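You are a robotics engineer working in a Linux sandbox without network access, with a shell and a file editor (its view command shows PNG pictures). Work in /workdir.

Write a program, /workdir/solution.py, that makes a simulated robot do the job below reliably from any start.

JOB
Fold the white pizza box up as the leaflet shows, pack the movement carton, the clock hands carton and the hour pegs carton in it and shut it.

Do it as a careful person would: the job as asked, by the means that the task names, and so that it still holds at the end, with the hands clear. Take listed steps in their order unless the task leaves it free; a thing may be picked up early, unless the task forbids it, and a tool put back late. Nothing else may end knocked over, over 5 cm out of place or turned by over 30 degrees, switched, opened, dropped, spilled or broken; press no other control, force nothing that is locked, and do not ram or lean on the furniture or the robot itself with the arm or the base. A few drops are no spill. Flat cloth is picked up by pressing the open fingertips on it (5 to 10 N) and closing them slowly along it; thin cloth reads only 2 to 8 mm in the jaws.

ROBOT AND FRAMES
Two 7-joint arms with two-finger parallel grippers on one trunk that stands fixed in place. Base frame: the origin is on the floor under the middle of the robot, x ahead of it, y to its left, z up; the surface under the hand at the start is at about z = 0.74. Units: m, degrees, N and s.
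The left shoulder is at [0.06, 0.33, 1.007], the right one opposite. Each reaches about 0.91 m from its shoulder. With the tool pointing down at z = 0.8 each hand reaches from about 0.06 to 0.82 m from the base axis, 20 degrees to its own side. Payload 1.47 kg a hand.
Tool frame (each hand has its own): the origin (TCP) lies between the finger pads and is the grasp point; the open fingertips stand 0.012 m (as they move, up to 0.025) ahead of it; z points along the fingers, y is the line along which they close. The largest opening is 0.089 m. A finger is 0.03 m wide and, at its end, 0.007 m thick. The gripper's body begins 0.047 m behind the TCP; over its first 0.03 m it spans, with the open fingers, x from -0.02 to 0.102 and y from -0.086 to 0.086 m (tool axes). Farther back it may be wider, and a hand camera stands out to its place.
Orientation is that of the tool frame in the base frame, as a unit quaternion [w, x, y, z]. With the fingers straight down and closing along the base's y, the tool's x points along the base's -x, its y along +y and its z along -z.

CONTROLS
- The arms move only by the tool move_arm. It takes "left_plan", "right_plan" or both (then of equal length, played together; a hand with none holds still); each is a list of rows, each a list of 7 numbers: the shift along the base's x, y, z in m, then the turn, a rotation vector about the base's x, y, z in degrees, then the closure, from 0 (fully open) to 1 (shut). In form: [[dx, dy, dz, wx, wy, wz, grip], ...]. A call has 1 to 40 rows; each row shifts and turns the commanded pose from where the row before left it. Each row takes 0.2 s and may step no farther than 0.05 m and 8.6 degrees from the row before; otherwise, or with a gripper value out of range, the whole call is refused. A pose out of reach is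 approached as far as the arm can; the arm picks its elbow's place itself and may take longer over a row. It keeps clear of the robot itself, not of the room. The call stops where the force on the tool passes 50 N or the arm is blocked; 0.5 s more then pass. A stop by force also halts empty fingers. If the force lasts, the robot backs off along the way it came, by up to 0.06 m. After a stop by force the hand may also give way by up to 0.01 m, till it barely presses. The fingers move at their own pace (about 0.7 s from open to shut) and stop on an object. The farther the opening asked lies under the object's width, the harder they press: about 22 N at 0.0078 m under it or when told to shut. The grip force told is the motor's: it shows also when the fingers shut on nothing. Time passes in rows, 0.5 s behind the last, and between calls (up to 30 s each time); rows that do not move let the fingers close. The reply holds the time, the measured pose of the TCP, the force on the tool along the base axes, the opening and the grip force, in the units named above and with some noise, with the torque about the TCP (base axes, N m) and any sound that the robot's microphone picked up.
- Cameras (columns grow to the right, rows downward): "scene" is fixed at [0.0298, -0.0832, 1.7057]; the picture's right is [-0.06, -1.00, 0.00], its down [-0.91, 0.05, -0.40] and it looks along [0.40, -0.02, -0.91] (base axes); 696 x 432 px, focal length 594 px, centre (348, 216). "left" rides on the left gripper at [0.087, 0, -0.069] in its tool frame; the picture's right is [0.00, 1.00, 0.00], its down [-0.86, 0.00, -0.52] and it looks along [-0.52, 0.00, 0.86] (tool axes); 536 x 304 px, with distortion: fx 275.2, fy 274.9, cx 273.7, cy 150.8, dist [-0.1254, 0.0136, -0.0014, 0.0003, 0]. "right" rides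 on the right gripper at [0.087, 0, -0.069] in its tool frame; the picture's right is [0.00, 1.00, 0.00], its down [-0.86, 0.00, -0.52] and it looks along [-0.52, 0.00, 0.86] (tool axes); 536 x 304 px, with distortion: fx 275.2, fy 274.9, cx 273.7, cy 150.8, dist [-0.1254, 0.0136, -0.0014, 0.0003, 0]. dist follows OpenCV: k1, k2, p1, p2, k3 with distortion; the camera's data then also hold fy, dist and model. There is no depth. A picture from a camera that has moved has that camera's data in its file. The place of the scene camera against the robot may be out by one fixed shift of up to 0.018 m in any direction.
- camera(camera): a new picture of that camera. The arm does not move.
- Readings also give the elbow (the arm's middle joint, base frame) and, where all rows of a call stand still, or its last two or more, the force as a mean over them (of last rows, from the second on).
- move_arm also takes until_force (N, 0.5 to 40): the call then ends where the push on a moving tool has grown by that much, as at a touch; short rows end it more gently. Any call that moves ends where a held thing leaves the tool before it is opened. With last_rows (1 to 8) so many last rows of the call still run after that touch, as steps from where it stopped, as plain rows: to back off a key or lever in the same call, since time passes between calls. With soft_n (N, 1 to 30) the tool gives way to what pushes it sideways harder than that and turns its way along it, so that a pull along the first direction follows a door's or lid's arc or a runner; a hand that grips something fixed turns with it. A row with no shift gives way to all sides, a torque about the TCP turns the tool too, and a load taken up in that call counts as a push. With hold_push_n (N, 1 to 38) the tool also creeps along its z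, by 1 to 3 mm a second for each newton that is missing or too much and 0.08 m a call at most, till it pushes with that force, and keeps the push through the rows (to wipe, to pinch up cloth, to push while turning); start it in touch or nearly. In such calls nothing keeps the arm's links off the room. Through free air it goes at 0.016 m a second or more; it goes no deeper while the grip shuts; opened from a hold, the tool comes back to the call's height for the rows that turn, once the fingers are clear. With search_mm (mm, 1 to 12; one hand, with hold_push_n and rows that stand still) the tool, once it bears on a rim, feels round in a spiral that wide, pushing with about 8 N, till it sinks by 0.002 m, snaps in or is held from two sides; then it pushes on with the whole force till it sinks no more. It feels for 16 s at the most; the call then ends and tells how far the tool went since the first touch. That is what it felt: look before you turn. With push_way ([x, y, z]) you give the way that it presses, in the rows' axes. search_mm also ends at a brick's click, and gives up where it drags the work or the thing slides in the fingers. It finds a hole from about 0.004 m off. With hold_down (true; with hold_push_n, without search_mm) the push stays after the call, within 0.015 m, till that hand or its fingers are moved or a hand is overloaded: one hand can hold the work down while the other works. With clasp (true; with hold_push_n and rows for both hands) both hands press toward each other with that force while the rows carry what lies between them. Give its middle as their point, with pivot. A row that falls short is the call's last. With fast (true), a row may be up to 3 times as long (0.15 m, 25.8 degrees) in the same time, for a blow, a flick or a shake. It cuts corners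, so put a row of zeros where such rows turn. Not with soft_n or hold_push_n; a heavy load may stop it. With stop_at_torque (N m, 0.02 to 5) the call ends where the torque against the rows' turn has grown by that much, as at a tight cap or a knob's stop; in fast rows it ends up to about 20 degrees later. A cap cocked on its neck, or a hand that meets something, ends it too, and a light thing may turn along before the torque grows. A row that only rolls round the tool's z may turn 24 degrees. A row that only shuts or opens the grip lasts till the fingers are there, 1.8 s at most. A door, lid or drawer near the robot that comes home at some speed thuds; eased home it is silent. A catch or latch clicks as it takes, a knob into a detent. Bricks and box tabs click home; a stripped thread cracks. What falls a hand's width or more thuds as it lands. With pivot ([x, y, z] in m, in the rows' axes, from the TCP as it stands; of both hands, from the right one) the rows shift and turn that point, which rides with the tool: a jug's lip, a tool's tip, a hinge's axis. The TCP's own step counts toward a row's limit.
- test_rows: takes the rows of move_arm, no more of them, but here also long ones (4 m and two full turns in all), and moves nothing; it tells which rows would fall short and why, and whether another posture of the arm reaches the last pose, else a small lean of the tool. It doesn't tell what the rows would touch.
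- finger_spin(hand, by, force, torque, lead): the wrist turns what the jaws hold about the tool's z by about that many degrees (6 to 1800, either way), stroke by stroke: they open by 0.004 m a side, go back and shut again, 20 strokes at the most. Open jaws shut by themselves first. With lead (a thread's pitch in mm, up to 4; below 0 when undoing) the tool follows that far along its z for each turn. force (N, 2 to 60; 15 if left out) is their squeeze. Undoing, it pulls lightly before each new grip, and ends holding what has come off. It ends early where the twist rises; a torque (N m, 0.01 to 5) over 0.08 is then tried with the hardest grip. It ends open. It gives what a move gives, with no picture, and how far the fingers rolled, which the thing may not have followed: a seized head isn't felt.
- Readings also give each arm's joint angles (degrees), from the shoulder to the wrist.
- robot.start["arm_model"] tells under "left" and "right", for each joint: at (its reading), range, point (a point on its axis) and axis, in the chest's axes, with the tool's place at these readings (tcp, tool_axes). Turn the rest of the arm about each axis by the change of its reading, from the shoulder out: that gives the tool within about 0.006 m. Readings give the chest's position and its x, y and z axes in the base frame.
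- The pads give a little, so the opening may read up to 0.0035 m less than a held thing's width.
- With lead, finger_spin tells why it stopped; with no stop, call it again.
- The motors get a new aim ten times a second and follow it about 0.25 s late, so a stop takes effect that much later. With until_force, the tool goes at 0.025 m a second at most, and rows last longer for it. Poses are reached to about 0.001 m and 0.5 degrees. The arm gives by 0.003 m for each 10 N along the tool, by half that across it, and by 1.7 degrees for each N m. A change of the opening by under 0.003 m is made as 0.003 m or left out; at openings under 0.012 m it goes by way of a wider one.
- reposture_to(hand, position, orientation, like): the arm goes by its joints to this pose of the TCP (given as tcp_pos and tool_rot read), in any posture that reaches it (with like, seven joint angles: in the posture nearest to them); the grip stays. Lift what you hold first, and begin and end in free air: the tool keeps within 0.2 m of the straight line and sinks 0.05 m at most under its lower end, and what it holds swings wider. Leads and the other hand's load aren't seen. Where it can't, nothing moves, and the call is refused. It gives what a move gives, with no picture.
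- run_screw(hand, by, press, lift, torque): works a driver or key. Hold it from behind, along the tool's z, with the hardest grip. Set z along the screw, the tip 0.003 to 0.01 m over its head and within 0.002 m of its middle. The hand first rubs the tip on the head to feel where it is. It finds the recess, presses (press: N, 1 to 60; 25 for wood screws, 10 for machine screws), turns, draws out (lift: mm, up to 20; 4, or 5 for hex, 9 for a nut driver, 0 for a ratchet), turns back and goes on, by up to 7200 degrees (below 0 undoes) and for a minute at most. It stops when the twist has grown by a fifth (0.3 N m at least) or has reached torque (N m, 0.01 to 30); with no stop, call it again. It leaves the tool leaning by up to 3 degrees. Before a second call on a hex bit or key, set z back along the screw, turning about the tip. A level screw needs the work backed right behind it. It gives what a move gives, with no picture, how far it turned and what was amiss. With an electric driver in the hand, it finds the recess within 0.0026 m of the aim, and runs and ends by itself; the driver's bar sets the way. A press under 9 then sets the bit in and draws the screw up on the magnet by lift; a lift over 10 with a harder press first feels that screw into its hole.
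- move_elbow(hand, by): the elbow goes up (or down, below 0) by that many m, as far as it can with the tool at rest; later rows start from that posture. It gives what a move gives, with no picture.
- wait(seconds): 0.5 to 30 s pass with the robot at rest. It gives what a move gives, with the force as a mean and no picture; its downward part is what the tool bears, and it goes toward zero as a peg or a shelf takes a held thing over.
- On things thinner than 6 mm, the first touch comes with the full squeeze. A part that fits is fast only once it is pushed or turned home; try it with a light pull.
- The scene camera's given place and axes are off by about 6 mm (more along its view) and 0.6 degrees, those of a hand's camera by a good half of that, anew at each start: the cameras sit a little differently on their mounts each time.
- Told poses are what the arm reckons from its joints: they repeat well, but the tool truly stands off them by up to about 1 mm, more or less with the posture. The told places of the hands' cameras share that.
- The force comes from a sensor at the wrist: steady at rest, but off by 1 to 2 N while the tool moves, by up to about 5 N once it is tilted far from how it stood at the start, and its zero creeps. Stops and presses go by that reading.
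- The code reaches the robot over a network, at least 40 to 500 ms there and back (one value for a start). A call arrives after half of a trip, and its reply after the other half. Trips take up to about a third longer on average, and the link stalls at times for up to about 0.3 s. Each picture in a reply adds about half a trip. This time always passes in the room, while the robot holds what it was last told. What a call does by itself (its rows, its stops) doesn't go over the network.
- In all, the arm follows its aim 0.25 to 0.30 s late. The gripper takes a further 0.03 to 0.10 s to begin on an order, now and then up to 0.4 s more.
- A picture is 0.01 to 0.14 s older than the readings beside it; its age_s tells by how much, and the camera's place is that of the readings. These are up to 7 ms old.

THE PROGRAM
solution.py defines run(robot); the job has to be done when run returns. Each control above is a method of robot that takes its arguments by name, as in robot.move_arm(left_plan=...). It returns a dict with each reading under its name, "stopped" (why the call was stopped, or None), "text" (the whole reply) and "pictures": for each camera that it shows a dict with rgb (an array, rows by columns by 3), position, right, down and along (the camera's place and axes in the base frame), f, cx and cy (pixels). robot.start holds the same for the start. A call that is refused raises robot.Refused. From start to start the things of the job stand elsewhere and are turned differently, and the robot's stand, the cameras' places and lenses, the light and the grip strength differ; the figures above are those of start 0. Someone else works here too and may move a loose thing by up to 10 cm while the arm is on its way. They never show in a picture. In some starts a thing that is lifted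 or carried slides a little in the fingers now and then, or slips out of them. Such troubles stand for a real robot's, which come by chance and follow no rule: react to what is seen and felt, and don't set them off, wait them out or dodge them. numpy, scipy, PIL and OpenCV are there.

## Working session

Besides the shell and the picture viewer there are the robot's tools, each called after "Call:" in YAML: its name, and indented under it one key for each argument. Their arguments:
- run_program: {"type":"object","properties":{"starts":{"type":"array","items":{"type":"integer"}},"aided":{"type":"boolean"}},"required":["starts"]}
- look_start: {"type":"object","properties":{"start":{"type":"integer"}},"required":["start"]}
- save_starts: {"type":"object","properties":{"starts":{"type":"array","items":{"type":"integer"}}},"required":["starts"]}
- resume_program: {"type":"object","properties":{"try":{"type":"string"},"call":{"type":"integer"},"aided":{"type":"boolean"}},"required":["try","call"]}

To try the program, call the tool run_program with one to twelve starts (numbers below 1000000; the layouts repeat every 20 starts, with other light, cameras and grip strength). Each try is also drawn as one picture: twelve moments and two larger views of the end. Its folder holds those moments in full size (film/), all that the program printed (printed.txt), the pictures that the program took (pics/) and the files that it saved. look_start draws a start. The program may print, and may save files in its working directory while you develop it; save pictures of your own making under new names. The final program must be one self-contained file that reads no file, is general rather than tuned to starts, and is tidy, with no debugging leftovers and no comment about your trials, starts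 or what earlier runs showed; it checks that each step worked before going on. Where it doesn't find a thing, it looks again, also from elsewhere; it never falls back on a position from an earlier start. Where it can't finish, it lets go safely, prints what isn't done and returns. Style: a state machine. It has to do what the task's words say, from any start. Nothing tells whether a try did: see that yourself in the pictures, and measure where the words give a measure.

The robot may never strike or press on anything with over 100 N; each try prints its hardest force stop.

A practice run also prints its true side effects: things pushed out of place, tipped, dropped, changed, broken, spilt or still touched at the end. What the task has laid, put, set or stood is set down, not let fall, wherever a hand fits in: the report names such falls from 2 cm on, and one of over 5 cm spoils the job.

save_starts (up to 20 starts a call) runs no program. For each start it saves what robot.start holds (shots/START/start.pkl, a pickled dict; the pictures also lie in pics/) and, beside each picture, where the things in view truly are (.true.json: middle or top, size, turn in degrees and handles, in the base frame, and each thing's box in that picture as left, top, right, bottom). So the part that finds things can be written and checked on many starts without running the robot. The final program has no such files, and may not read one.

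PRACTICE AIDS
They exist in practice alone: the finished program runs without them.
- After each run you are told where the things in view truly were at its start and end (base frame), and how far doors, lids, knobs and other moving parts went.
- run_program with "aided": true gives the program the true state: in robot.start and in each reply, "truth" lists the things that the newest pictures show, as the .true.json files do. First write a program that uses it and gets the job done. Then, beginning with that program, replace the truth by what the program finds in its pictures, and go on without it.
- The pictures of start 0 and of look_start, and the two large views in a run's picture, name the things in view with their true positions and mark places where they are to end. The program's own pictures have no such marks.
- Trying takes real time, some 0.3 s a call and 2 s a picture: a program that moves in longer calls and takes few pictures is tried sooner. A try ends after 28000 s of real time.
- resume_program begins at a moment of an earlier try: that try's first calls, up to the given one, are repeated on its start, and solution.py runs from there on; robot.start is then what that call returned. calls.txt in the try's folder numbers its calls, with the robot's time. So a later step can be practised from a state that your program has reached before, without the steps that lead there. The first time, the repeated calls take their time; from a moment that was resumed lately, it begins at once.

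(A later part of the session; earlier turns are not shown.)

```bash
cd /workdir; cat src/c_arm.py src/d_vision.py src/e_scene.py
```

```text
# ---------------------------------------------------------------- the arms' shape and reach

UPPER_ARM, FOREARM, FOREARM_BEND = 297.7, 351.1, 12.75
WRIST_BACK, WRIST_ASIDE = 247, 76
HAND_BALLS = np.array([(0, 28, -92, 38), (0, -28, -92, 38), (0, 0, -135, 44), (0, 0, -185, 44),
                       (0, 0, -235, 48), (90, 0, -80, 30), (55, 0, -120, 24)], float)
FINGER_BALLS = np.array([(4, -8, 17), (6, -30, 18), (18, -55, 18), (18, -78, 20)], float)
RADII = np.concatenate([FINGER_BALLS[:, 2], FINGER_BALLS[:, 2], HAND_BALLS[:, 3],
                        [54, 46, 46, 48, 52, 56, 62]])
FINGERS, CAMERA_BALL, HAND = 8, 13, 15


def arm_posture(shoulder, tcp, axes, most_roll=145):
    """Wrist and elbow of an arm with its elbow up, the roll of its last joint, and the mm by
    which the arm is from being stretched, folded up or bent too far at the wrist."""
    along = axes[..., 2]
    back = tcp - WRIST_BACK * along
    across = unit(np.cross(Z, back - shoulder))
    aside = unit(np.cross(across, along))
    wrist = back + WRIST_ASIDE * aside
    span = np.linalg.norm(wrist - shoulder, axis=-1)
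    way = unit(wrist - shoulder)
    ahead = np.clip((span ** 2 + UPPER_ARM ** 2 - FOREARM ** 2) / (2 * span), -UPPER_ARM, UPPER_ARM)
    up = unit(Z - way * way[..., 2:])
    elbow = shoulder + way * ahead[..., None] + up * np.sqrt(UPPER_ARM ** 2 - ahead ** 2)[..., None]
    forearm = unit(wrist - elbow)
    bend = np.degrees(np.arctan2(-dot(forearm, aside), dot(forearm, along))) + FOREARM_BEND
    roll = np.degrees(np.arctan2(-dot(aside, axes[..., 1]), -dot(aside, axes[..., 0])))
    slack = np.minimum.reduce([UPPER_ARM + FOREARM - 8 - span, span - 160, 2 * (most_roll - abs(roll)),
                               2 * (bend + 25), np.linalg.norm((wrist - shoulder)[..., :2], axis=-1) - 140])
    return wrist, elbow, roll, slack


def arm_balls(tcp, axes, opening, wrist, elbow):
    """Centres of the balls (see RADII) that stand for fingers, hand, camera and forearm."""
    opening = np.asarray(opening, float)[..., None]
    aside, ahead = opening / 2 + FINGER_BALLS[:, 0], finger_reach(opening) + FINGER_BALLS[:, 1]
    fingers = [np.stack([0 * aside, s * aside, ahead], -1) for s in (1, -1)]
    hand = np.broadcast_to(HAND_BALLS[:, :3], opening.shape[:-1] + (len(HAND_BALLS), 3))
    local = np.concatenate([*fingers, hand], -2)
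    shares = np.linspace(0, 1, len(RADII) - HAND)[:, None]
    forearm = wrist[..., None, :] * (1 - shares) + elbow[..., None, :] * shares
    return np.concatenate([tcp[..., None, :] + local @ np.swapaxes(axes, -1, -2), forearm], -2)


def arm_gap(balls, others):
    """Least gap between two arms, for every pairing of their postures."""
    a, b = balls.reshape(-1, 3), others.reshape(-1, 3)
    squares = dot(a, a)[:, None] + dot(b, b) - 2 * a @ b.T
    gaps = np.sqrt(squares.clip(0)).reshape(-1, len(RADII), len(b) // len(RADII), len(RADII))
    return (gaps - RADII[:, None, None] - RADII).min((1, 3))


# ---------------------------------------------------------------- pictures

WOOD = vec(1, 0.81, 0.62)


class View:
    """One picture of a hand camera. All pictures of that camera share its mount: its error
    against the hand (a shift and a turn in camera axes), then the arm's error in x and y."""

    def __init__(self, picture, mount, balls):
        self.rgb = picture["rgb"].astype(np.float32)
        self.mount = mount
        self.position = vec(*picture["position"]) * 1000 - TABLE
        self.axes = np.array([picture[key] for key in ("right", "down", "along")])
        self.focal = vec(picture["f"], picture.get("fy", picture["f"]))
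        self.centre = vec(picture["cx"], picture["cy"])
        self.dist = vec(*picture.get("dist", [0] * 5))
        self.clear = self.clear_of(balls)
        self.red = self.rgb[..., 0].copy()
        self.rgb /= self.colour_cast()
        self.pale = self.rgb[..., 2] - np.float32(WOOD[2]) * self.red

    def colour_cast(self):
        """The colour of white in this picture, judged by the wood, which is its brownest part."""
        lit = self.rgb[(self.red > 50) & (self.clear > 0)][::7]
        shares = lit[:, 1:] / lit[:, :1]
        brown = shares[(shares[:, 1] < 0.76) & (shares[:, 0] > 0.65) & (shares[:, 0] < 0.92)]
        wood = np.median(brown, 0) if len(brown) > 300 else WOOD[1:]
        return np.float32([1, *(wood / WOOD[1:])])

    def clear_of(self, balls):
        """1 where the robot does not stand in the picture."""
        height, width = self.rgb.shape[:2]
        pixels = np.mgrid[1.5:width:4, 1.5:height:4].T
        rays = unit(self.rays(pixels.reshape(-1, 2)))
        offsets, radii = balls[:, :3] - self.position, balls[:, 3]
        ahead = rays @ offsets.T
        outside = np.linalg.norm(offsets, axis=1) > radii + 5
        hidden = ((dot(offsets, offsets) - ahead ** 2 < radii ** 2) & (ahead > 0) & outside).any(1)
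        small = cv2.erode((~hidden).reshape(pixels.shape[:2]).astype(np.float32), np.ones((3, 3)))
        clear = cv2.resize(small, (width, height), interpolation=cv2.INTER_NEAREST)
        clear[:4] = clear[-4:] = clear[:, :4] = clear[:, -4:] = 0
        return clear

    @property
    def eye(self):
        return self.position + self.mount[:3] @ self.axes + vec(*self.mount[6:], 0)

    def rays(self, pixels):
        flat = cv2.undistortPoints(((pixels - self.centre) / self.focal)[:, None], np.eye(3), self.dist)
        return np.column_stack([flat[:, 0], np.ones(len(pixels))]) @ turn_by(self.mount[3:6]) @ self.axes

    def project(self, points):
        """Pixels of world points; those far outside the view come out far outside the picture."""
        seen = (points - self.eye) @ (turn_by(self.mount[3:6]) @ self.axes).T
        depth = np.maximum(seen[..., 2], 1e-3)
        x, y = np.clip(seen[..., 0] / depth, -1.8, 1.8), np.clip(seen[..., 1] / depth, -1.8, 1.8)
        k1, k2, p1, p2, k3 = self.dist
        r2 = x * x + y * y
        gain = np.where(r2 < 3, 1 + k1 * r2 + k2 * r2 ** 2 + k3 * r2 ** 3, 2)
        return self.centre + self.focal * np.stack(
            [x * gain + 2 * p1 * x * y + p2 * (r2 + 2 * x * x),
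             y * gain + p1 * (r2 + 2 * y * y) + 2 * p2 * x * y], -1)


def sample(image, pixels):
    """Values of an image at a table of pixels; 0 outside."""
    if not pixels.size:
        return np.zeros(pixels.shape[:-1] + image.shape[2:])
    return cv2.remap(image, pixels.astype(np.float32), None, cv2.INTER_LINEAR)


# ---------------------------------------------------------------- fitting the box to pictures

Edges = namedtuple("Edges", "panels flat pixels normals")


def expected_edges(view, box):
    """Points of the box's outline where this view should show white card next to brown: cut
    edges, and creases against the table. Normals point from the white to the brown."""
    axes = box.frames()[0][SAMPLE_PANEL]
    face, out = axes[:, :, 2], np.einsum("nij,nj->ni", axes, SAMPLE_OUT)
    sight = box.points() - view.eye
    pixel = np.linalg.norm(sight, axis=1) / view.focal[0]
    sight = unit(sight)
    across = unit(np.cross(sight, np.cross(face, out)))
    cut_shows = SAMPLE_CUT & (dot(out, sight) < 0) & (abs(dot(face, across)) * 2 * HALF_CARD > 1.5 * pixel)
    toward_eye = -np.sign(dot(face, sight))
    rows = np.concatenate([np.arange(len(face)), np.flatnonzero(cut_shows)])
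    sides = np.concatenate([toward_eye, -toward_eye[cut_shows]])
    panels, cut_shows, across, pixel = SAMPLE_PANEL[rows], cut_shows[rows], across[rows], pixel[rows, None]
    flat = SAMPLE_POINT[rows] + Z * HALF_CARD * sides[:, None]
    points = box.points(panels, flat)
    brown = across * np.sign(np.where(cut_shows, -sides * dot(face[rows], across),
                                      dot(out[rows], across)))[:, None]
    pixels = view.project(points)
    keep = sample(view.clear, pixels[None])[0] > 0.99
    panels, flat, points, pixels, brown, pixel, cut_shows = (
        a[keep] for a in (panels, flat, points, pixels, brown, pixel, cut_shows))
    blocked = box.hits(view.eye, points, grow=2)
    blocked[np.arange(len(panels)), panels] = np.inf
    keep = ((blocked.min(1) > -1) & np.isfinite(box.hits(view.eye, points - brown * 4 * pixel).min(1))
            & (cut_shows | np.isinf(box.hits(view.eye, points + brown * 4 * pixel).min(1))))
    tangents = view.project(points + np.cross(brown, unit(points - view.eye))) - pixels
    normals = unit(tangents[:, ::-1] * (1, -1))
    normals *= np.sign(dot(normals, view.project(points + brown) - pixels))[:, None]
    return Edges(panels[keep], flat[keep], pixels[keep], normals[keep])


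def match_edges(view, edges, reach):
    """How many pixels along its normal each expected edge is seen, and whether it is seen."""
    steps = np.arange(-reach - 3, reach + 3.25, 0.5)
    lines = edges.pixels[:, None] + steps[:, None] * edges.normals[:, None]
    aside = (edges.normals[:, ::-1] * (1.5, -1.5))[:, None]
    pale = sum(sample(view.pale, lines + k * aside) for k in (-1, 0, 1)) / 3
    white = sum(pale[:, k:len(steps) - 10 + k] for k in range(4)) / 4
    brown = sum(pale[:, 10 - k:len(steps) - k] for k in range(4)) / 4
    steps, rows = steps[5:-5], np.arange(len(lines))
    drop = (white - brown) * (sample(view.clear, lines[:, 5:-5]) > 0.99)
    best = (drop * np.exp(-0.5 * (steps / (reach + 1)) ** 2))[:, 1:-1].argmax(1) + 1
    before, peak, after = (drop[rows, best + k] for k in (-1, 0, 1))
    finer = np.clip((after - before) / np.maximum(2 * (2 * peak - before - after), 1e-3), -1, 1)
    red = sample(view.red, lines)[rows, best]
    seen = (peak > 3 + 0.08 * red) & (peak > 0.35 * white[rows, best]) & (peak >= 0.97 * np.maximum(before, after))
    return steps[best] + 0.5 * finer, seen


def edge_tally(views, box, reach=1.5):
    """Per panel, how many edge points the views should show and how many they do."""
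    expected, found = np.zeros((2, len(NAMES)))
    for view in views:
        edges = expected_edges(view, box)
        np.add.at(expected, edges.panels, 1)
        np.add.at(found, edges.panels, match_edges(view, edges, reach)[1])
    return expected, found


def fit_box(views, box, doubts, reaches=(12, 7, 4, 2.5, 2.5), drift=30, mounts=()):
    """The box that fits the views best, and how unsure its place and angles remain. doubts says
    by how many degrees creases may differ from the belief, drift by how many mm the place may.
    Given mounts are fitted too."""
    names = list(doubts)
    known = 3 + len(names)
    prior = np.concatenate([box.place, [box.angles[name] for name in names], np.zeros(8 * len(mounts))])
    sigma = np.concatenate([[drift, drift, drift / 3], list(doubts.values()), [4, 4, 6, 0.4, 0.4, 0.4, 1, 1] * len(mounts)])
    values = np.concatenate([prior[:known], *mounts])

    def guess(values):
        for mount, part in zip(mounts, values[known:].reshape(-1, 8)):
            mount[:] = part
        return box.but(zip(names, values[3:known]), values[:3])

    def misses(values):
        trial = guess(values)
        return np.concatenate([dot(view.project(trial.points(edges.panels, edges.flat)) - edges.pixels,
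                                   edges.normals) - offsets for view, edges, offsets in matches])

    for reach in reaches:
        matches = []
        for view in views:
            edges = expected_edges(view, guess(values))
            offsets, seen = match_edges(view, edges, reach)
            matches.append((view, Edges(*(a[seen] for a in edges)), offsets[seen]))
        miss = misses(values)
        slopes = np.column_stack([(misses(values + 0.01 * e) - miss) / 0.01 for e in np.eye(len(values))])
        step = np.zeros(len(values))
        for scale in (reach, reach / 2, reach / 4, reach / 4):
            weights = 0.2 / (1 + ((miss + slopes @ step) / max(scale, 0.7)) ** 2) ** 2
            stiffness = (slopes.T * weights) @ slopes + np.diag(sigma ** -2.0)
            step = np.linalg.solve(stiffness, (prior - values) / sigma ** 2 - (slopes.T * weights) @ miss)
        values = values + step
    spread = np.sqrt(np.diag(np.linalg.inv(stiffness)))
    return guess(values), dict(zip(["x", "y", "yaw", *names], spread))


def agreement(views, box):
    """Grows with every expected edge that the views show and falls with every one they lack."""
    expected, found = edge_tally(views, box, 2.5)
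    return found.sum() - 0.4 * expected.sum()


def share_seen(views, box):
    expected, found = edge_tally(views, box, 2.5)
    return found.sum() / max(expected.sum(), 30)


def read_box(views, box, guesses):
    """The box as the views show it, near where it was and with its creases as they were or as
    in one of the guesses; None if they do not show it there."""
    doubts = {name: 2 for name, angle in box.angles.items() if angle} | dict.fromkeys(guesses[0], 8)
    for reaches in ((10, 6, 3), (28, 18, 10, 6, 3)):
        placed = fit_box(views, box, {}, reaches)[0]
        likely = sorted((placed.but(guess) for guess in [{}, *guesses]), key=lambda guess: -agreement(views, guess))
        fits = [fit_box(views, guess, doubts, (5, 3, 2.5))[0] for guess in likely[:3]]
        best = max(fits, key=lambda fit: agreement(views, fit))
        if share_seen(views, best) > 0.55:
            return best
    return None


# ---------------------------------------------------------------- the table and what is on it

CELL = 4.0
MAP_CORNER = vec(60, -900)
MAP_POINTS = np.dstack([*np.mgrid[60:1000:CELL, -900:700:CELL], np.zeros((235, 400))])
LEAFLET_HALF, LEAFLET_HEIGHT, LEAFLET_DEPTH, LEAFLET_LEAN = 210, 265, 195, 27
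CLUTTER_HEIGHT = 36


def cells(points):
    """Map pixels (column, row) of world points."""
    return ((points[..., :2] - MAP_CORNER) / CELL)[..., ::-1]


def table_map(views):
    """Seen from above: 1 where something lies, -1 where any view shows bare wood, else 0."""
    wood, seen = np.zeros((2, *MAP_POINTS.shape[:2]), bool)
    for view in views:
        pixels = view.project(MAP_POINTS)
        clear, rgb = sample(view.clear, pixels) > 0.99, sample(view.rgb, pixels)
        red, green = rgb[..., 0], rgb[..., 1]
        wood |= clear & (sample(view.pale, pixels) < 0.17 * red) & (green > 0.7 * red) & (red > 25)
        seen |= clear
    return np.where(wood, -1, seen).astype(np.float32)


def near_edge(covered):
    """The x at which the wood begins."""
    wood = (covered[:, abs(MAP_POINTS[0, :, 1]) < 500] < 0).mean(1)
    begins = np.convolve(wood, np.repeat([1, -1], 8), "valid")[:90].argmax() + 7.5
    return MAP_CORNER[0] + CELL * begins


def stencil(outlines, shape, shift=0):
    mask = np.zeros(shape, np.uint8)
    for outline in outlines:
        corners = np.round((cells(outline) + shift) * 16).astype(np.int32)
        cv2.fillConvexPoly(mask, cv2.convexHull(corners), 1, shift=4)
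    return mask


def best_place(covered, outlines, yaws, unknown=()):
    """Score (up to 2) and place at which outlines fit the map best: covered inside, bare
    around. Nothing counts within the unknown outlines."""
    half = int(max(np.linalg.norm(outline[:, :2], axis=1).max() for outline in outlines) / CELL) + 6
    padded, shape = np.pad(covered, half), (2 * half + 1,) * 2
    shift = half - cells(np.zeros(3))
    best = (-np.inf, None)
    for yaw in yaws:
        inside, left_out = (stencil([to_world((0, 0, yaw), outline) for outline in group], shape, shift)
                            for group in (outlines, unknown))
        around = cv2.dilate(inside, np.ones((9, 9))) & ~inside & ~left_out
        pattern = (inside / inside.sum() - around / around.sum()).astype(np.float32)
        _, score, _, (column, row) = cv2.minMaxLoc(cv2.matchTemplate(padded, pattern, cv2.TM_CCORR))
        if score > best[0]:
            best = (score, vec(*MAP_POINTS[row, column, :2], wrap(yaw)))
    return best


def rectangle(x0, x1, half):
    return np.array([(x0, -half, 0), (x1, -half, 0), (x1, half, 0), (x0, half, 0)], float)


def find_box(views, box):
    """The box, folded as believed, wherever it lies now; None if it is not in the views."""
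    covered = table_map(views)
    covered[MAP_POINTS[..., 0] < near_edge(covered)] = 0
    score, place = best_place(covered, box.but(place=(0, 0, 0)).outlines(), range(0, 360, 3))
    return box.but(place=place) if score > 1.1 else None


class Surroundings:
    """What hands and box have to keep clear of: table edge, leaflet and low things."""

    def __init__(self, views, box):
        covered = table_map(views)
        self.edge = near_edge(covered)
        own = cv2.dilate(stencil(box.outlines(), covered.shape), np.ones((5, 5))) > 0
        covered[own | (MAP_POINTS[..., 0] < self.edge + 8)] = -1
        score, self.leaflet = best_place(covered, [rectangle(0, 40, LEAFLET_HALF)], np.arange(-30, 31, 1.5),
                                         unknown=[rectangle(20, 80, LEAFLET_HALF + 40)])
        if score < 1.3:
            raise Trouble("the leaflet is not in view")
        clutter = cv2.morphologyEx((covered > 0).astype(np.uint8), cv2.MORPH_OPEN, np.ones((3, 3)))
        clutter = cv2.morphologyEx(clutter, cv2.MORPH_CLOSE, np.ones((13, 13)))
        self.free = CELL * (cv2.distanceTransform(1 - clutter, cv2.DIST_L2, 5) - 0.5)

    def room(self, points):
        """How far points are from the leaflet and from the low things."""
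        depth, aside, height = np.moveaxis(to_local(self.leaflet, points), -1, 0)
        face = height * sin(LEAFLET_LEAN) - depth * cos(LEAFLET_LEAN)
        beyond = np.stack([face, abs(aside) - LEAFLET_HALF, height - LEAFLET_HEIGHT, depth - LEAFLET_DEPTH])
        leaflet = np.linalg.norm(beyond.clip(0), axis=0) + np.minimum(beyond.max(0), 0)
        column, row = np.moveaxis(np.round(cells(points)).astype(int), -1, 0)
        free = self.free[row.clip(0, self.free.shape[0] - 1), column.clip(0, self.free.shape[1] - 1)]
        return leaflet, np.hypot(free.clip(0), (height - CLUTTER_HEIGHT).clip(0))


# ---------------------------------------------------------------- the cartons

Carton = namedtuple("Carton", "name size channel spot")
CARTONS = [Carton("clock hands carton", vec(105, 32, 16), 0, vec(-57, -4, 90)),
           Carton("hour pegs carton", vec(75, 42, 18), 1, vec(28, -38, 0)),
           Carton("movement carton", vec(58, 58, 22), 2, vec(30, 28, 90))]
Sighting = namedtuple("Sighting", "place floor misfit")
WAYS_ROUND = np.array([heading(angle)[:2] for angle in range(0, 360, 10)])


def carton_corners(carton, place, floor):
    corners = np.array(list(itertools.product((-0.5, 0.5), (-0.5, 0.5), (0, 1)))) * carton.size
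    return to_world(place, corners) + floor * Z


def carton_outlines(view, carton):
    """Outlines (pixels) of the whole patches of the carton's colour that carry a pale label."""
    rgb = cv2.GaussianBlur(view.rgb, (0, 0), 0.7) + 3
    red, green, blue = np.moveaxis(rgb, -1, 0)
    mask = [(red > 1.5 * green) & (red > 1.5 * blue),
            (green > 1.18 * red) & (green > 1.11 * blue),
            (blue > 1.3 * red) & (blue > 1.13 * green)][carton.channel] & (rgb.max(-1) > 22)
    mask = cv2.morphologyEx(mask.astype(np.uint8), cv2.MORPH_CLOSE, np.ones((3, 3)))
    outlines = []
    for contour in cv2.findContours(mask, cv2.RETR_EXTERNAL, cv2.CHAIN_APPROX_SIMPLE)[0]:
        hull = cv2.convexHull(contour)
        inside = cv2.fillConvexPoly(np.zeros_like(mask), hull, 1) > 0
        if inside.sum() > 300 and view.clear[inside].min() > 0:
            label = inside & (mask == 0) & (rgb.min(-1) > 0.6 * rgb.max(-1))
            if label.sum() > 0.12 * inside.sum():
                outlines.append(hull[:, 0].astype(float))
    return outlines


def fit_carton(view, carton, outline, floor):
    """Where the carton lies flat on a floor of that height if the outline is its own."""
    reaches = (outline @ WAYS_ROUND.T).max(0) + 0.5
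    rays = view.rays(outline)
    seen = view.eye + rays * ((floor + 0.6 * carton.size[2] - view.eye[2]) / rays[:, 2:])
    (x, y), (length, width), yaw = cv2.minAreaRect(seen[:, :2].astype(np.float32))

    def misses(values):
        corners, blur = view.project(carton_corners(carton, values[:3], floor)), values[3]
        return np.append((corners @ WAYS_ROUND.T).max(0) - reaches - blur, 3 * (blur - 0.7))

    fit = least_squares(misses, [x, y, yaw + 90 * (width > length), 0.7], loss="soft_l1")
    return Sighting(fit.x[:3], floor, np.sqrt(np.mean(fit.fun ** 2)))


def find_carton(views, carton, floors=(0, 3, 12)):
    """The best sighting of a carton lying flat, or None."""
    sightings = [fit_carton(view, carton, outline, floor) for view in views
                 for outline in carton_outlines(view, carton) for floor in floors]
    return min((s for s in sightings if s.misfit < 2.5), key=lambda s: s.misfit, default=None)
```

```bash
cd /workdir; cat src/f_hand.py src/g_plan.py
```

```text
# ---------------------------------------------------------------- moving a hand

JOINT_STIFFNESS = vec(1500, 1500, 1000, 1000, 1000, 800, 800)
TOOL_GIVE = vec(0.15, 0.15, 0.3)


class Hand:
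    """One arm. play() takes poses in world axes; everything else is in the box's axes."""

    def __init__(self, job, name):
        self.job, self.name = job, name
        self.model = job.robot.start["arm_model"][name]
        self.chest = vec(*job.robot.start["chest position"]) * 1000 - TABLE
        self.shoulder = self.chest + vec(*self.model["point"][1]) * 1000
        self.side = np.sign(self.shoulder[1])
        self.mount = np.zeros(8)
        self.opening = min(self.told.opening, FULL_OPENING)
        self.holding = False

    def reading(self, key):
        return np.array(self.job.reply[f"{self.name}_{key}"], float)

    @property
    def told(self):
        axes = Rotation.from_quat(np.roll(self.reading("tool_rot"), -1)).as_matrix()
        return Pose(self.reading("tcp_pos") * 1000 - TABLE, axes, float(self.reading("width")) * 1000)

    @property
    def now(self):
        return self.told.shifted(vec(*self.mount[6:], 0))

    def joints(self):
        """A point on each joint's axis and that axis, as the arm stands."""
        axes, origin, points, ways = np.eye(3), self.chest, [], []
        for angle, at, point, axis in zip(self.reading("joint angles"), self.model["at"],
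                                          np.array(self.model["point"]) * 1000, unit(np.array(self.model["axis"]))):
            points.append(axes @ point + origin)
            ways.append(axes @ axis)
            axes = axes @ turn(axis, angle - at)
            origin = points[-1] - axes @ point
        return np.array(points), np.array(ways)

    def balls(self):
        points = self.joints()[0]
        return arm_balls(*self.now, points[5], points[3])

    def roll(self):
        aside = (self.joints()[0][5] - self.now.tcp) @ self.now.axes
        return math.degrees(math.atan2(-aside[1], -aside[0]))

    def bearing(self, point):
        return math.degrees(math.atan2(point[1] - self.shoulder[1], point[0] - self.shoulder[0]))

    def compliance(self):
        """The mm that the tool gives for each N on it, in world axes."""
        points, ways = self.joints()
        levers, axes = np.cross(ways, self.now.tip() - points).T, self.now.axes
        return 1.05 * ((levers / JOINT_STIFFNESS) @ levers.T / 1000 + (axes * TOOL_GIVE) @ axes.T)

    def world_aim(self):
        """The commanded pose: where the tool would stand if nothing pushed it."""
        force = self.reading("force")
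        bend = self.compliance() @ force if np.linalg.norm(force) > 1.6 else 0
        return self.now.shifted(-bend).opened(self.opening)

    def play(self, poses, step=40, swing=8, start=None, carrying=False, **options):
        """Move through poses in rows of at most step mm and swing degrees, as steps from start if
        that is given. True if the move ended at a touch that was asked for."""
        last, rows = start or self.world_aim(), []
        for pose in poses:
            shift, rotation = pose.tcp - last.tcp, turn_of(pose.axes @ last.axes.T)
            count = max(1, math.ceil(max(np.linalg.norm(shift) / step, np.linalg.norm(rotation) / swing) - 1e-6))
            grip = np.clip(1 - pose.opening / FULL_OPENING, 0, 1)
            rows += [[*map(float, [*shift / count / 1000, *rotation / count, grip])]] * count
            last = pose
        self.opening, self.holding = last.opening, options.get("hold_down", False)
        while rows:
            reply = self.job.call("move_arm", **{f"{self.name}_plan": rows[:40]}, **options)
            stopped = reply["stopped"] or ""
            for key in reply:
                if "out of reach" in key:
                    raise Trouble(f"the {self.name} hand fell short in {reply[key]}")
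            if "as was asked" in stopped:
                return True
            if stopped and (carrying or "left the tool" not in stopped):
                raise Trouble(stopped)
            rows = rows[int(re.search(r"row (\d+)", stopped).group(1)) if stopped else 40:]
        return False

    @property
    def place(self):
        return self.job.box.place

    @property
    def pose(self):
        return self.now.in_local(self.place)

    @property
    def aim(self):
        return self.world_aim().in_local(self.place)

    @property
    def force(self):
        return self.reading("force") @ turn(Z, self.place[2])

    def give(self, force):
        axes = turn(Z, self.place[2])
        return axes.T @ self.compliance() @ axes @ force

    def move(self, poses, start=None, push=None, **options):
        """Move through poses; with push, the hand also creeps on till it pushes with that force."""
        if push is not None:
            options.update(hold_push_n=float(np.linalg.norm(push)),
                           push_way=[*map(float, turn(Z, self.place[2]) @ unit(push))])
        return self.play([pose.in_world(self.place) for pose in poses],
                         start=start and start.in_world(self.place), **options)

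    def shift(self, by, **options):
        return self.move([self.aim.shifted(by)], **options)

    def lower_to(self, pose):
        """Come down to a pose that should be in free air, ready to stop on anything in the way."""
        for _ in range(2):
            if not self.move([pose], step=10, until_force=6):
                return
        raise Trouble(f"the {self.name} hand met something on its way down")

    def touch_down(self, pose, force=3, step=3):
        """Feel for the surface that the hand should meet at a pose. A moving arm may read a force
        in free air, so a touch well above the pose only counts if it comes again and again."""
        for _ in range(4):
            if not self.move([pose.shifted(-9 * Z)], step=step, until_force=force):
                raise Trouble(f"the {self.name} hand felt nothing under it")
            if self.pose.tcp[2] < pose.tcp[2] + 2:
                return
        raise Trouble(f"the {self.name} hand met something on its way down")

    def come_down_on(self, pose):
        self.move([withdrawn(pose, 65)])
        self.lower_to(withdrawn(pose, 18))
        self.touch_down(pose, force=4, step=4)

    def hold(self, pose, force):
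        """Press the box down with the fingertips and keep pressing."""
        self.come_down_on(pose)
        way = -unit(self.give(Z))
        self.move([self.aim] * 4, push=-force * way[2] * way, hold_down=True)

    def lift_off(self):
        """Take the push off before drawing back, so that nothing is dragged along."""
        pose = self.now.opened(self.opening)
        self.play([pose, pose, pose.shifted(8 * Z), withdrawn(pose.shifted(8 * Z))])

    def view(self):
        picture = self.job.robot.camera(camera=self.name)["pictures"][self.name]
        balls = np.vstack([np.column_stack([hand.balls(), RADII]) for hand in self.job.hands])
        return View(picture, self.mount, balls)


# ---------------------------------------------------------------- choosing hands, places and routes

AMPLE = 24
HOVER = 125
Choice = namedtuple("Choice", "hand poses cost detail")
Plan = namedtuple("Plan", "score margin place work hold")


def raised(pose, height=HOVER):
    return pose.shifted(Z * max(0, height - pose.tip()[2]))


def withdrawn(pose, height=HOVER):
    """A pose drawn back along the fingers till their tips are that high."""
    return pose.shifted(pose.axes[:, 2] / pose.axes[2, 2] * max(0, height - pose.tip()[2]))


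def sweep(start, goal, twist):
    """Poses from start to goal that roll about the tool's axis by about that twist."""
    tilt = np.cross(start.axes[:, 2], goal.axes[:, 2])
    angle = math.degrees(math.atan2(np.linalg.norm(tilt), start.axes[:, 2] @ goal.axes[:, 2]))
    rest = (turn(unit(tilt), angle) @ start.axes).T @ goal.axes
    twist += wrap(math.degrees(math.atan2(rest[1, 0], rest[0, 0])) - twist)
    count = math.ceil(max(np.linalg.norm(goal.tcp - start.tcp) / 45, math.hypot(angle, twist) / 7.9, 1))
    return [Pose(start.tcp + (goal.tcp - start.tcp) * share,
                 turn(unit(tilt), angle * share) @ start.axes @ turn(Z, twist * share), goal.opening)
            for share in np.arange(1, count + 1) / count]


class Planner:
    """Judges poses by their margin: the mm by which they keep clear of limits and obstacles."""

    def __init__(self, job):
        self.job = job

    def margins(self, hand, poses, places=np.zeros((1, 3)), passing=False):
        """For poses in box axes, at each place of the box: margins, and the arm's balls."""
        turns = np.array([turn(Z, yaw) for yaw in places[:, 2]])
        tcps, axes, openings = map(np.array, zip(*poses))
        tcps = tcps @ turns.transpose(0, 2, 1) + (places * (1, 1, 0))[:, None]
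        axes = turns[:, None] @ axes
        wrist, elbow, _, slack = arm_posture(hand.shoulder, tcps, axes, 180 if passing else 145)
        balls = arm_balls(tcps, axes, np.broadcast_to(openings, slack.shape), wrist, elbow)
        gaps = [np.linalg.norm((balls - other.shoulder)[..., :2], axis=-1) - 65 for other in self.job.hands]
        gaps = [np.where(np.arange(len(RADII)) < HAND, gap, 1e3) for gap in gaps]
        if self.job.around:
            leaflet, low = self.job.around.room(balls)
            on_table = np.where(balls[..., 2] < 15, balls[..., 0] - self.job.around.edge + 20, 1e3)
            gaps += [leaflet, low + 14, on_table]
        return np.minimum(slack + 20 * passing, (np.minimum.reduce(gaps) - RADII).min(-1)), balls

    def reach(self, hand, poses):
        """The margin of poses in world axes, whatever lies on the table."""
        tcps, axes, _ = map(np.array, zip(*poses))
        return arm_posture(hand.shoulder, tcps, axes)[3].min()

    def margins_of(self, choices, places):
        return np.column_stack([self.margins(c.hand, c.poses, places)[0].min(1) for c in choices])

    def best_at(self, place, works, holds):
        """The best way to work, and to hold with the other hand, with the box at this place."""
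        best = Plan(-np.inf, -np.inf, place, None, None)
        for worker in self.job.hands:
            options = [hold for hold in holds if hold.hand is not worker]
            if options:
                poses = [pose for hold in options for pose in hold.poses]
                held, held_balls = self.margins(options[0].hand, poses, place[None])
                held, costs = held.reshape(len(options), -1).min(1), vec(*(hold.cost for hold in options))
                held_balls = held_balls.reshape(len(options), -1, len(RADII), 3)
            for work in (work for work in works if work.hand is worker):
                margin, balls = self.margins(worker, work.poses, place[None])
                margin, hold, cost = min(margin.min(), AMPLE), None, work.cost
                if holds:
                    useful = np.flatnonzero(np.minimum(held, margin) - costs - cost > best.score) if options else []
                    if not len(useful):
                        continue
                    gaps = arm_gap(held_balls[useful], balls).reshape(len(useful), -1).min(1)
                    both = np.minimum(np.minimum(held[useful], gaps), margin)
                    k = (both - costs[useful]).argmax()
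                    margin, hold, cost = both[k], options[useful[k]], cost + costs[useful[k]]
                if margin - cost > best.score:
                    best = Plan(margin - cost, margin, place, work, hold)
        return best

    def free_places(self):
        """Places to which the box can slide straight without meeting anything or tipping."""
        box, around = self.job.box, self.job.around
        outline = box.but(place=(0, 0, 0)).points()[::3]

        def room(place):
            leaflet, low = around.room(to_world(place, outline))
            return min(leaflet.min(), low.min())

        least = min(room(box.place) - 1, 6)
        places = []
        for place in itertools.product(np.arange(110, 310, 15) + around.edge, range(-380, 60, 20), range(-24, 25, 8)):
            change = place - box.place
            change[2] = wrap(change[2])
            if (to_world(place, -140 * Y)[0] > around.edge + 90 and room(place) > 12
                    and all(room(box.place + share * change) > least for share in (0.1, 0.25, 0.5, 0.75))):
                places.append(place)
        return np.array(places).reshape(-1, 3)

    def best(self, works, holds):
        """The best plan, with the box where it lies if that is good enough."""
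        here = self.job.box.place
        best = self.best_at(here, works, holds)
        places = self.free_places() if best.margin < 8 else []
        if len(places):
            trouble = 6 + np.linalg.norm((places - here) * (1, 1, 3), axis=1) / 40
            bounds = (self.margins_of(works, places).clip(max=AMPLE) - [w.cost for w in works]).max(1) - trouble
            for i in np.argsort(-bounds)[:250]:
                if bounds[i] <= best.score or best.margin > 18:
                    break
                plan = self.best_at(places[i], works, holds)
                if plan.score - trouble[i] > best.score:
                    best = plan._replace(score=plan.score - trouble[i])
        return best

    def route(self, hand, start, roll, goal, other_balls):
        """Margin and poses of the best way from start to goal, high over the box."""
        tallest = max(outline[:, 2].max() for outline in self.job.box.outlines()) if self.job.box else 0
        height = max(HOVER - 15, tallest + 40)
        first, last = raised(start, height), raised(goal, height)
        twist = roll - arm_posture(hand.shoulder, *last[:2])[2]
        routes = [sweep(first, last, twist)]
        for via in (vec(400, last.tcp[1], height + 70), vec(420, hand.side * 300, height + 90)):
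            there, turned = (Pose(via, turn(Z, hand.bearing(via) - hand.bearing(end.tcp)) @ end.axes, end.opening)
                             for end in (first, last))
            routes.append(sweep(first, there, 0) + sweep(there, turned, twist) + sweep(turned, last, 0))
        judged = []
        for cost, poses in enumerate(routes):
            poses = [first, *poses, goal]
            margins, balls = self.margins(hand, poses, passing=True)
            margin = min(margins.min(), arm_gap(balls, other_balls).min(), AMPLE)
            judged.append((margin - 5 * cost, poses))
        return max(judged, key=lambda entry: entry[0])

    def routes(self, goals):
        """Moves, one hand at a time, that bring hands to their goals (world axes); a hand that is
        in the way goes aside first."""
        left, right = self.job.hands
        rests = {hand: self.job.rest_pose(hand) for hand in self.job.hands if not hand.holding}
        best = (-np.inf, [])
        for aside in ([], [left], [right], [left, right], [right, left]):
            if best[0] > 10 or any(hand not in rests for hand in aside):
                continue
            for order in itertools.permutations(goals):
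                state = {hand: (hand.world_aim(), hand.roll(), hand.balls()) for hand in self.job.hands}
                score, moves = AMPLE, []
                for hand, goal in [(hand, rests[hand]) for hand in aside] + [(hand, goals[hand]) for hand in order]:
                    margin, poses = self.route(hand, *state[hand][:2], goal, state[right if hand is left else left][2])
                    wrist, elbow, roll, _ = arm_posture(hand.shoulder, *goal[:2])
                    state[hand] = (goal, roll, arm_balls(*goal, wrist, elbow))
                    score = min(score, margin)
                    moves.append((hand, poses))
                if score - 2 * len(aside) > best[0]:
                    best = (score - 2 * len(aside), moves)
        if best[0] < -30:
            raise Trouble("there is no clear way for the hands")
        return best[1]
```

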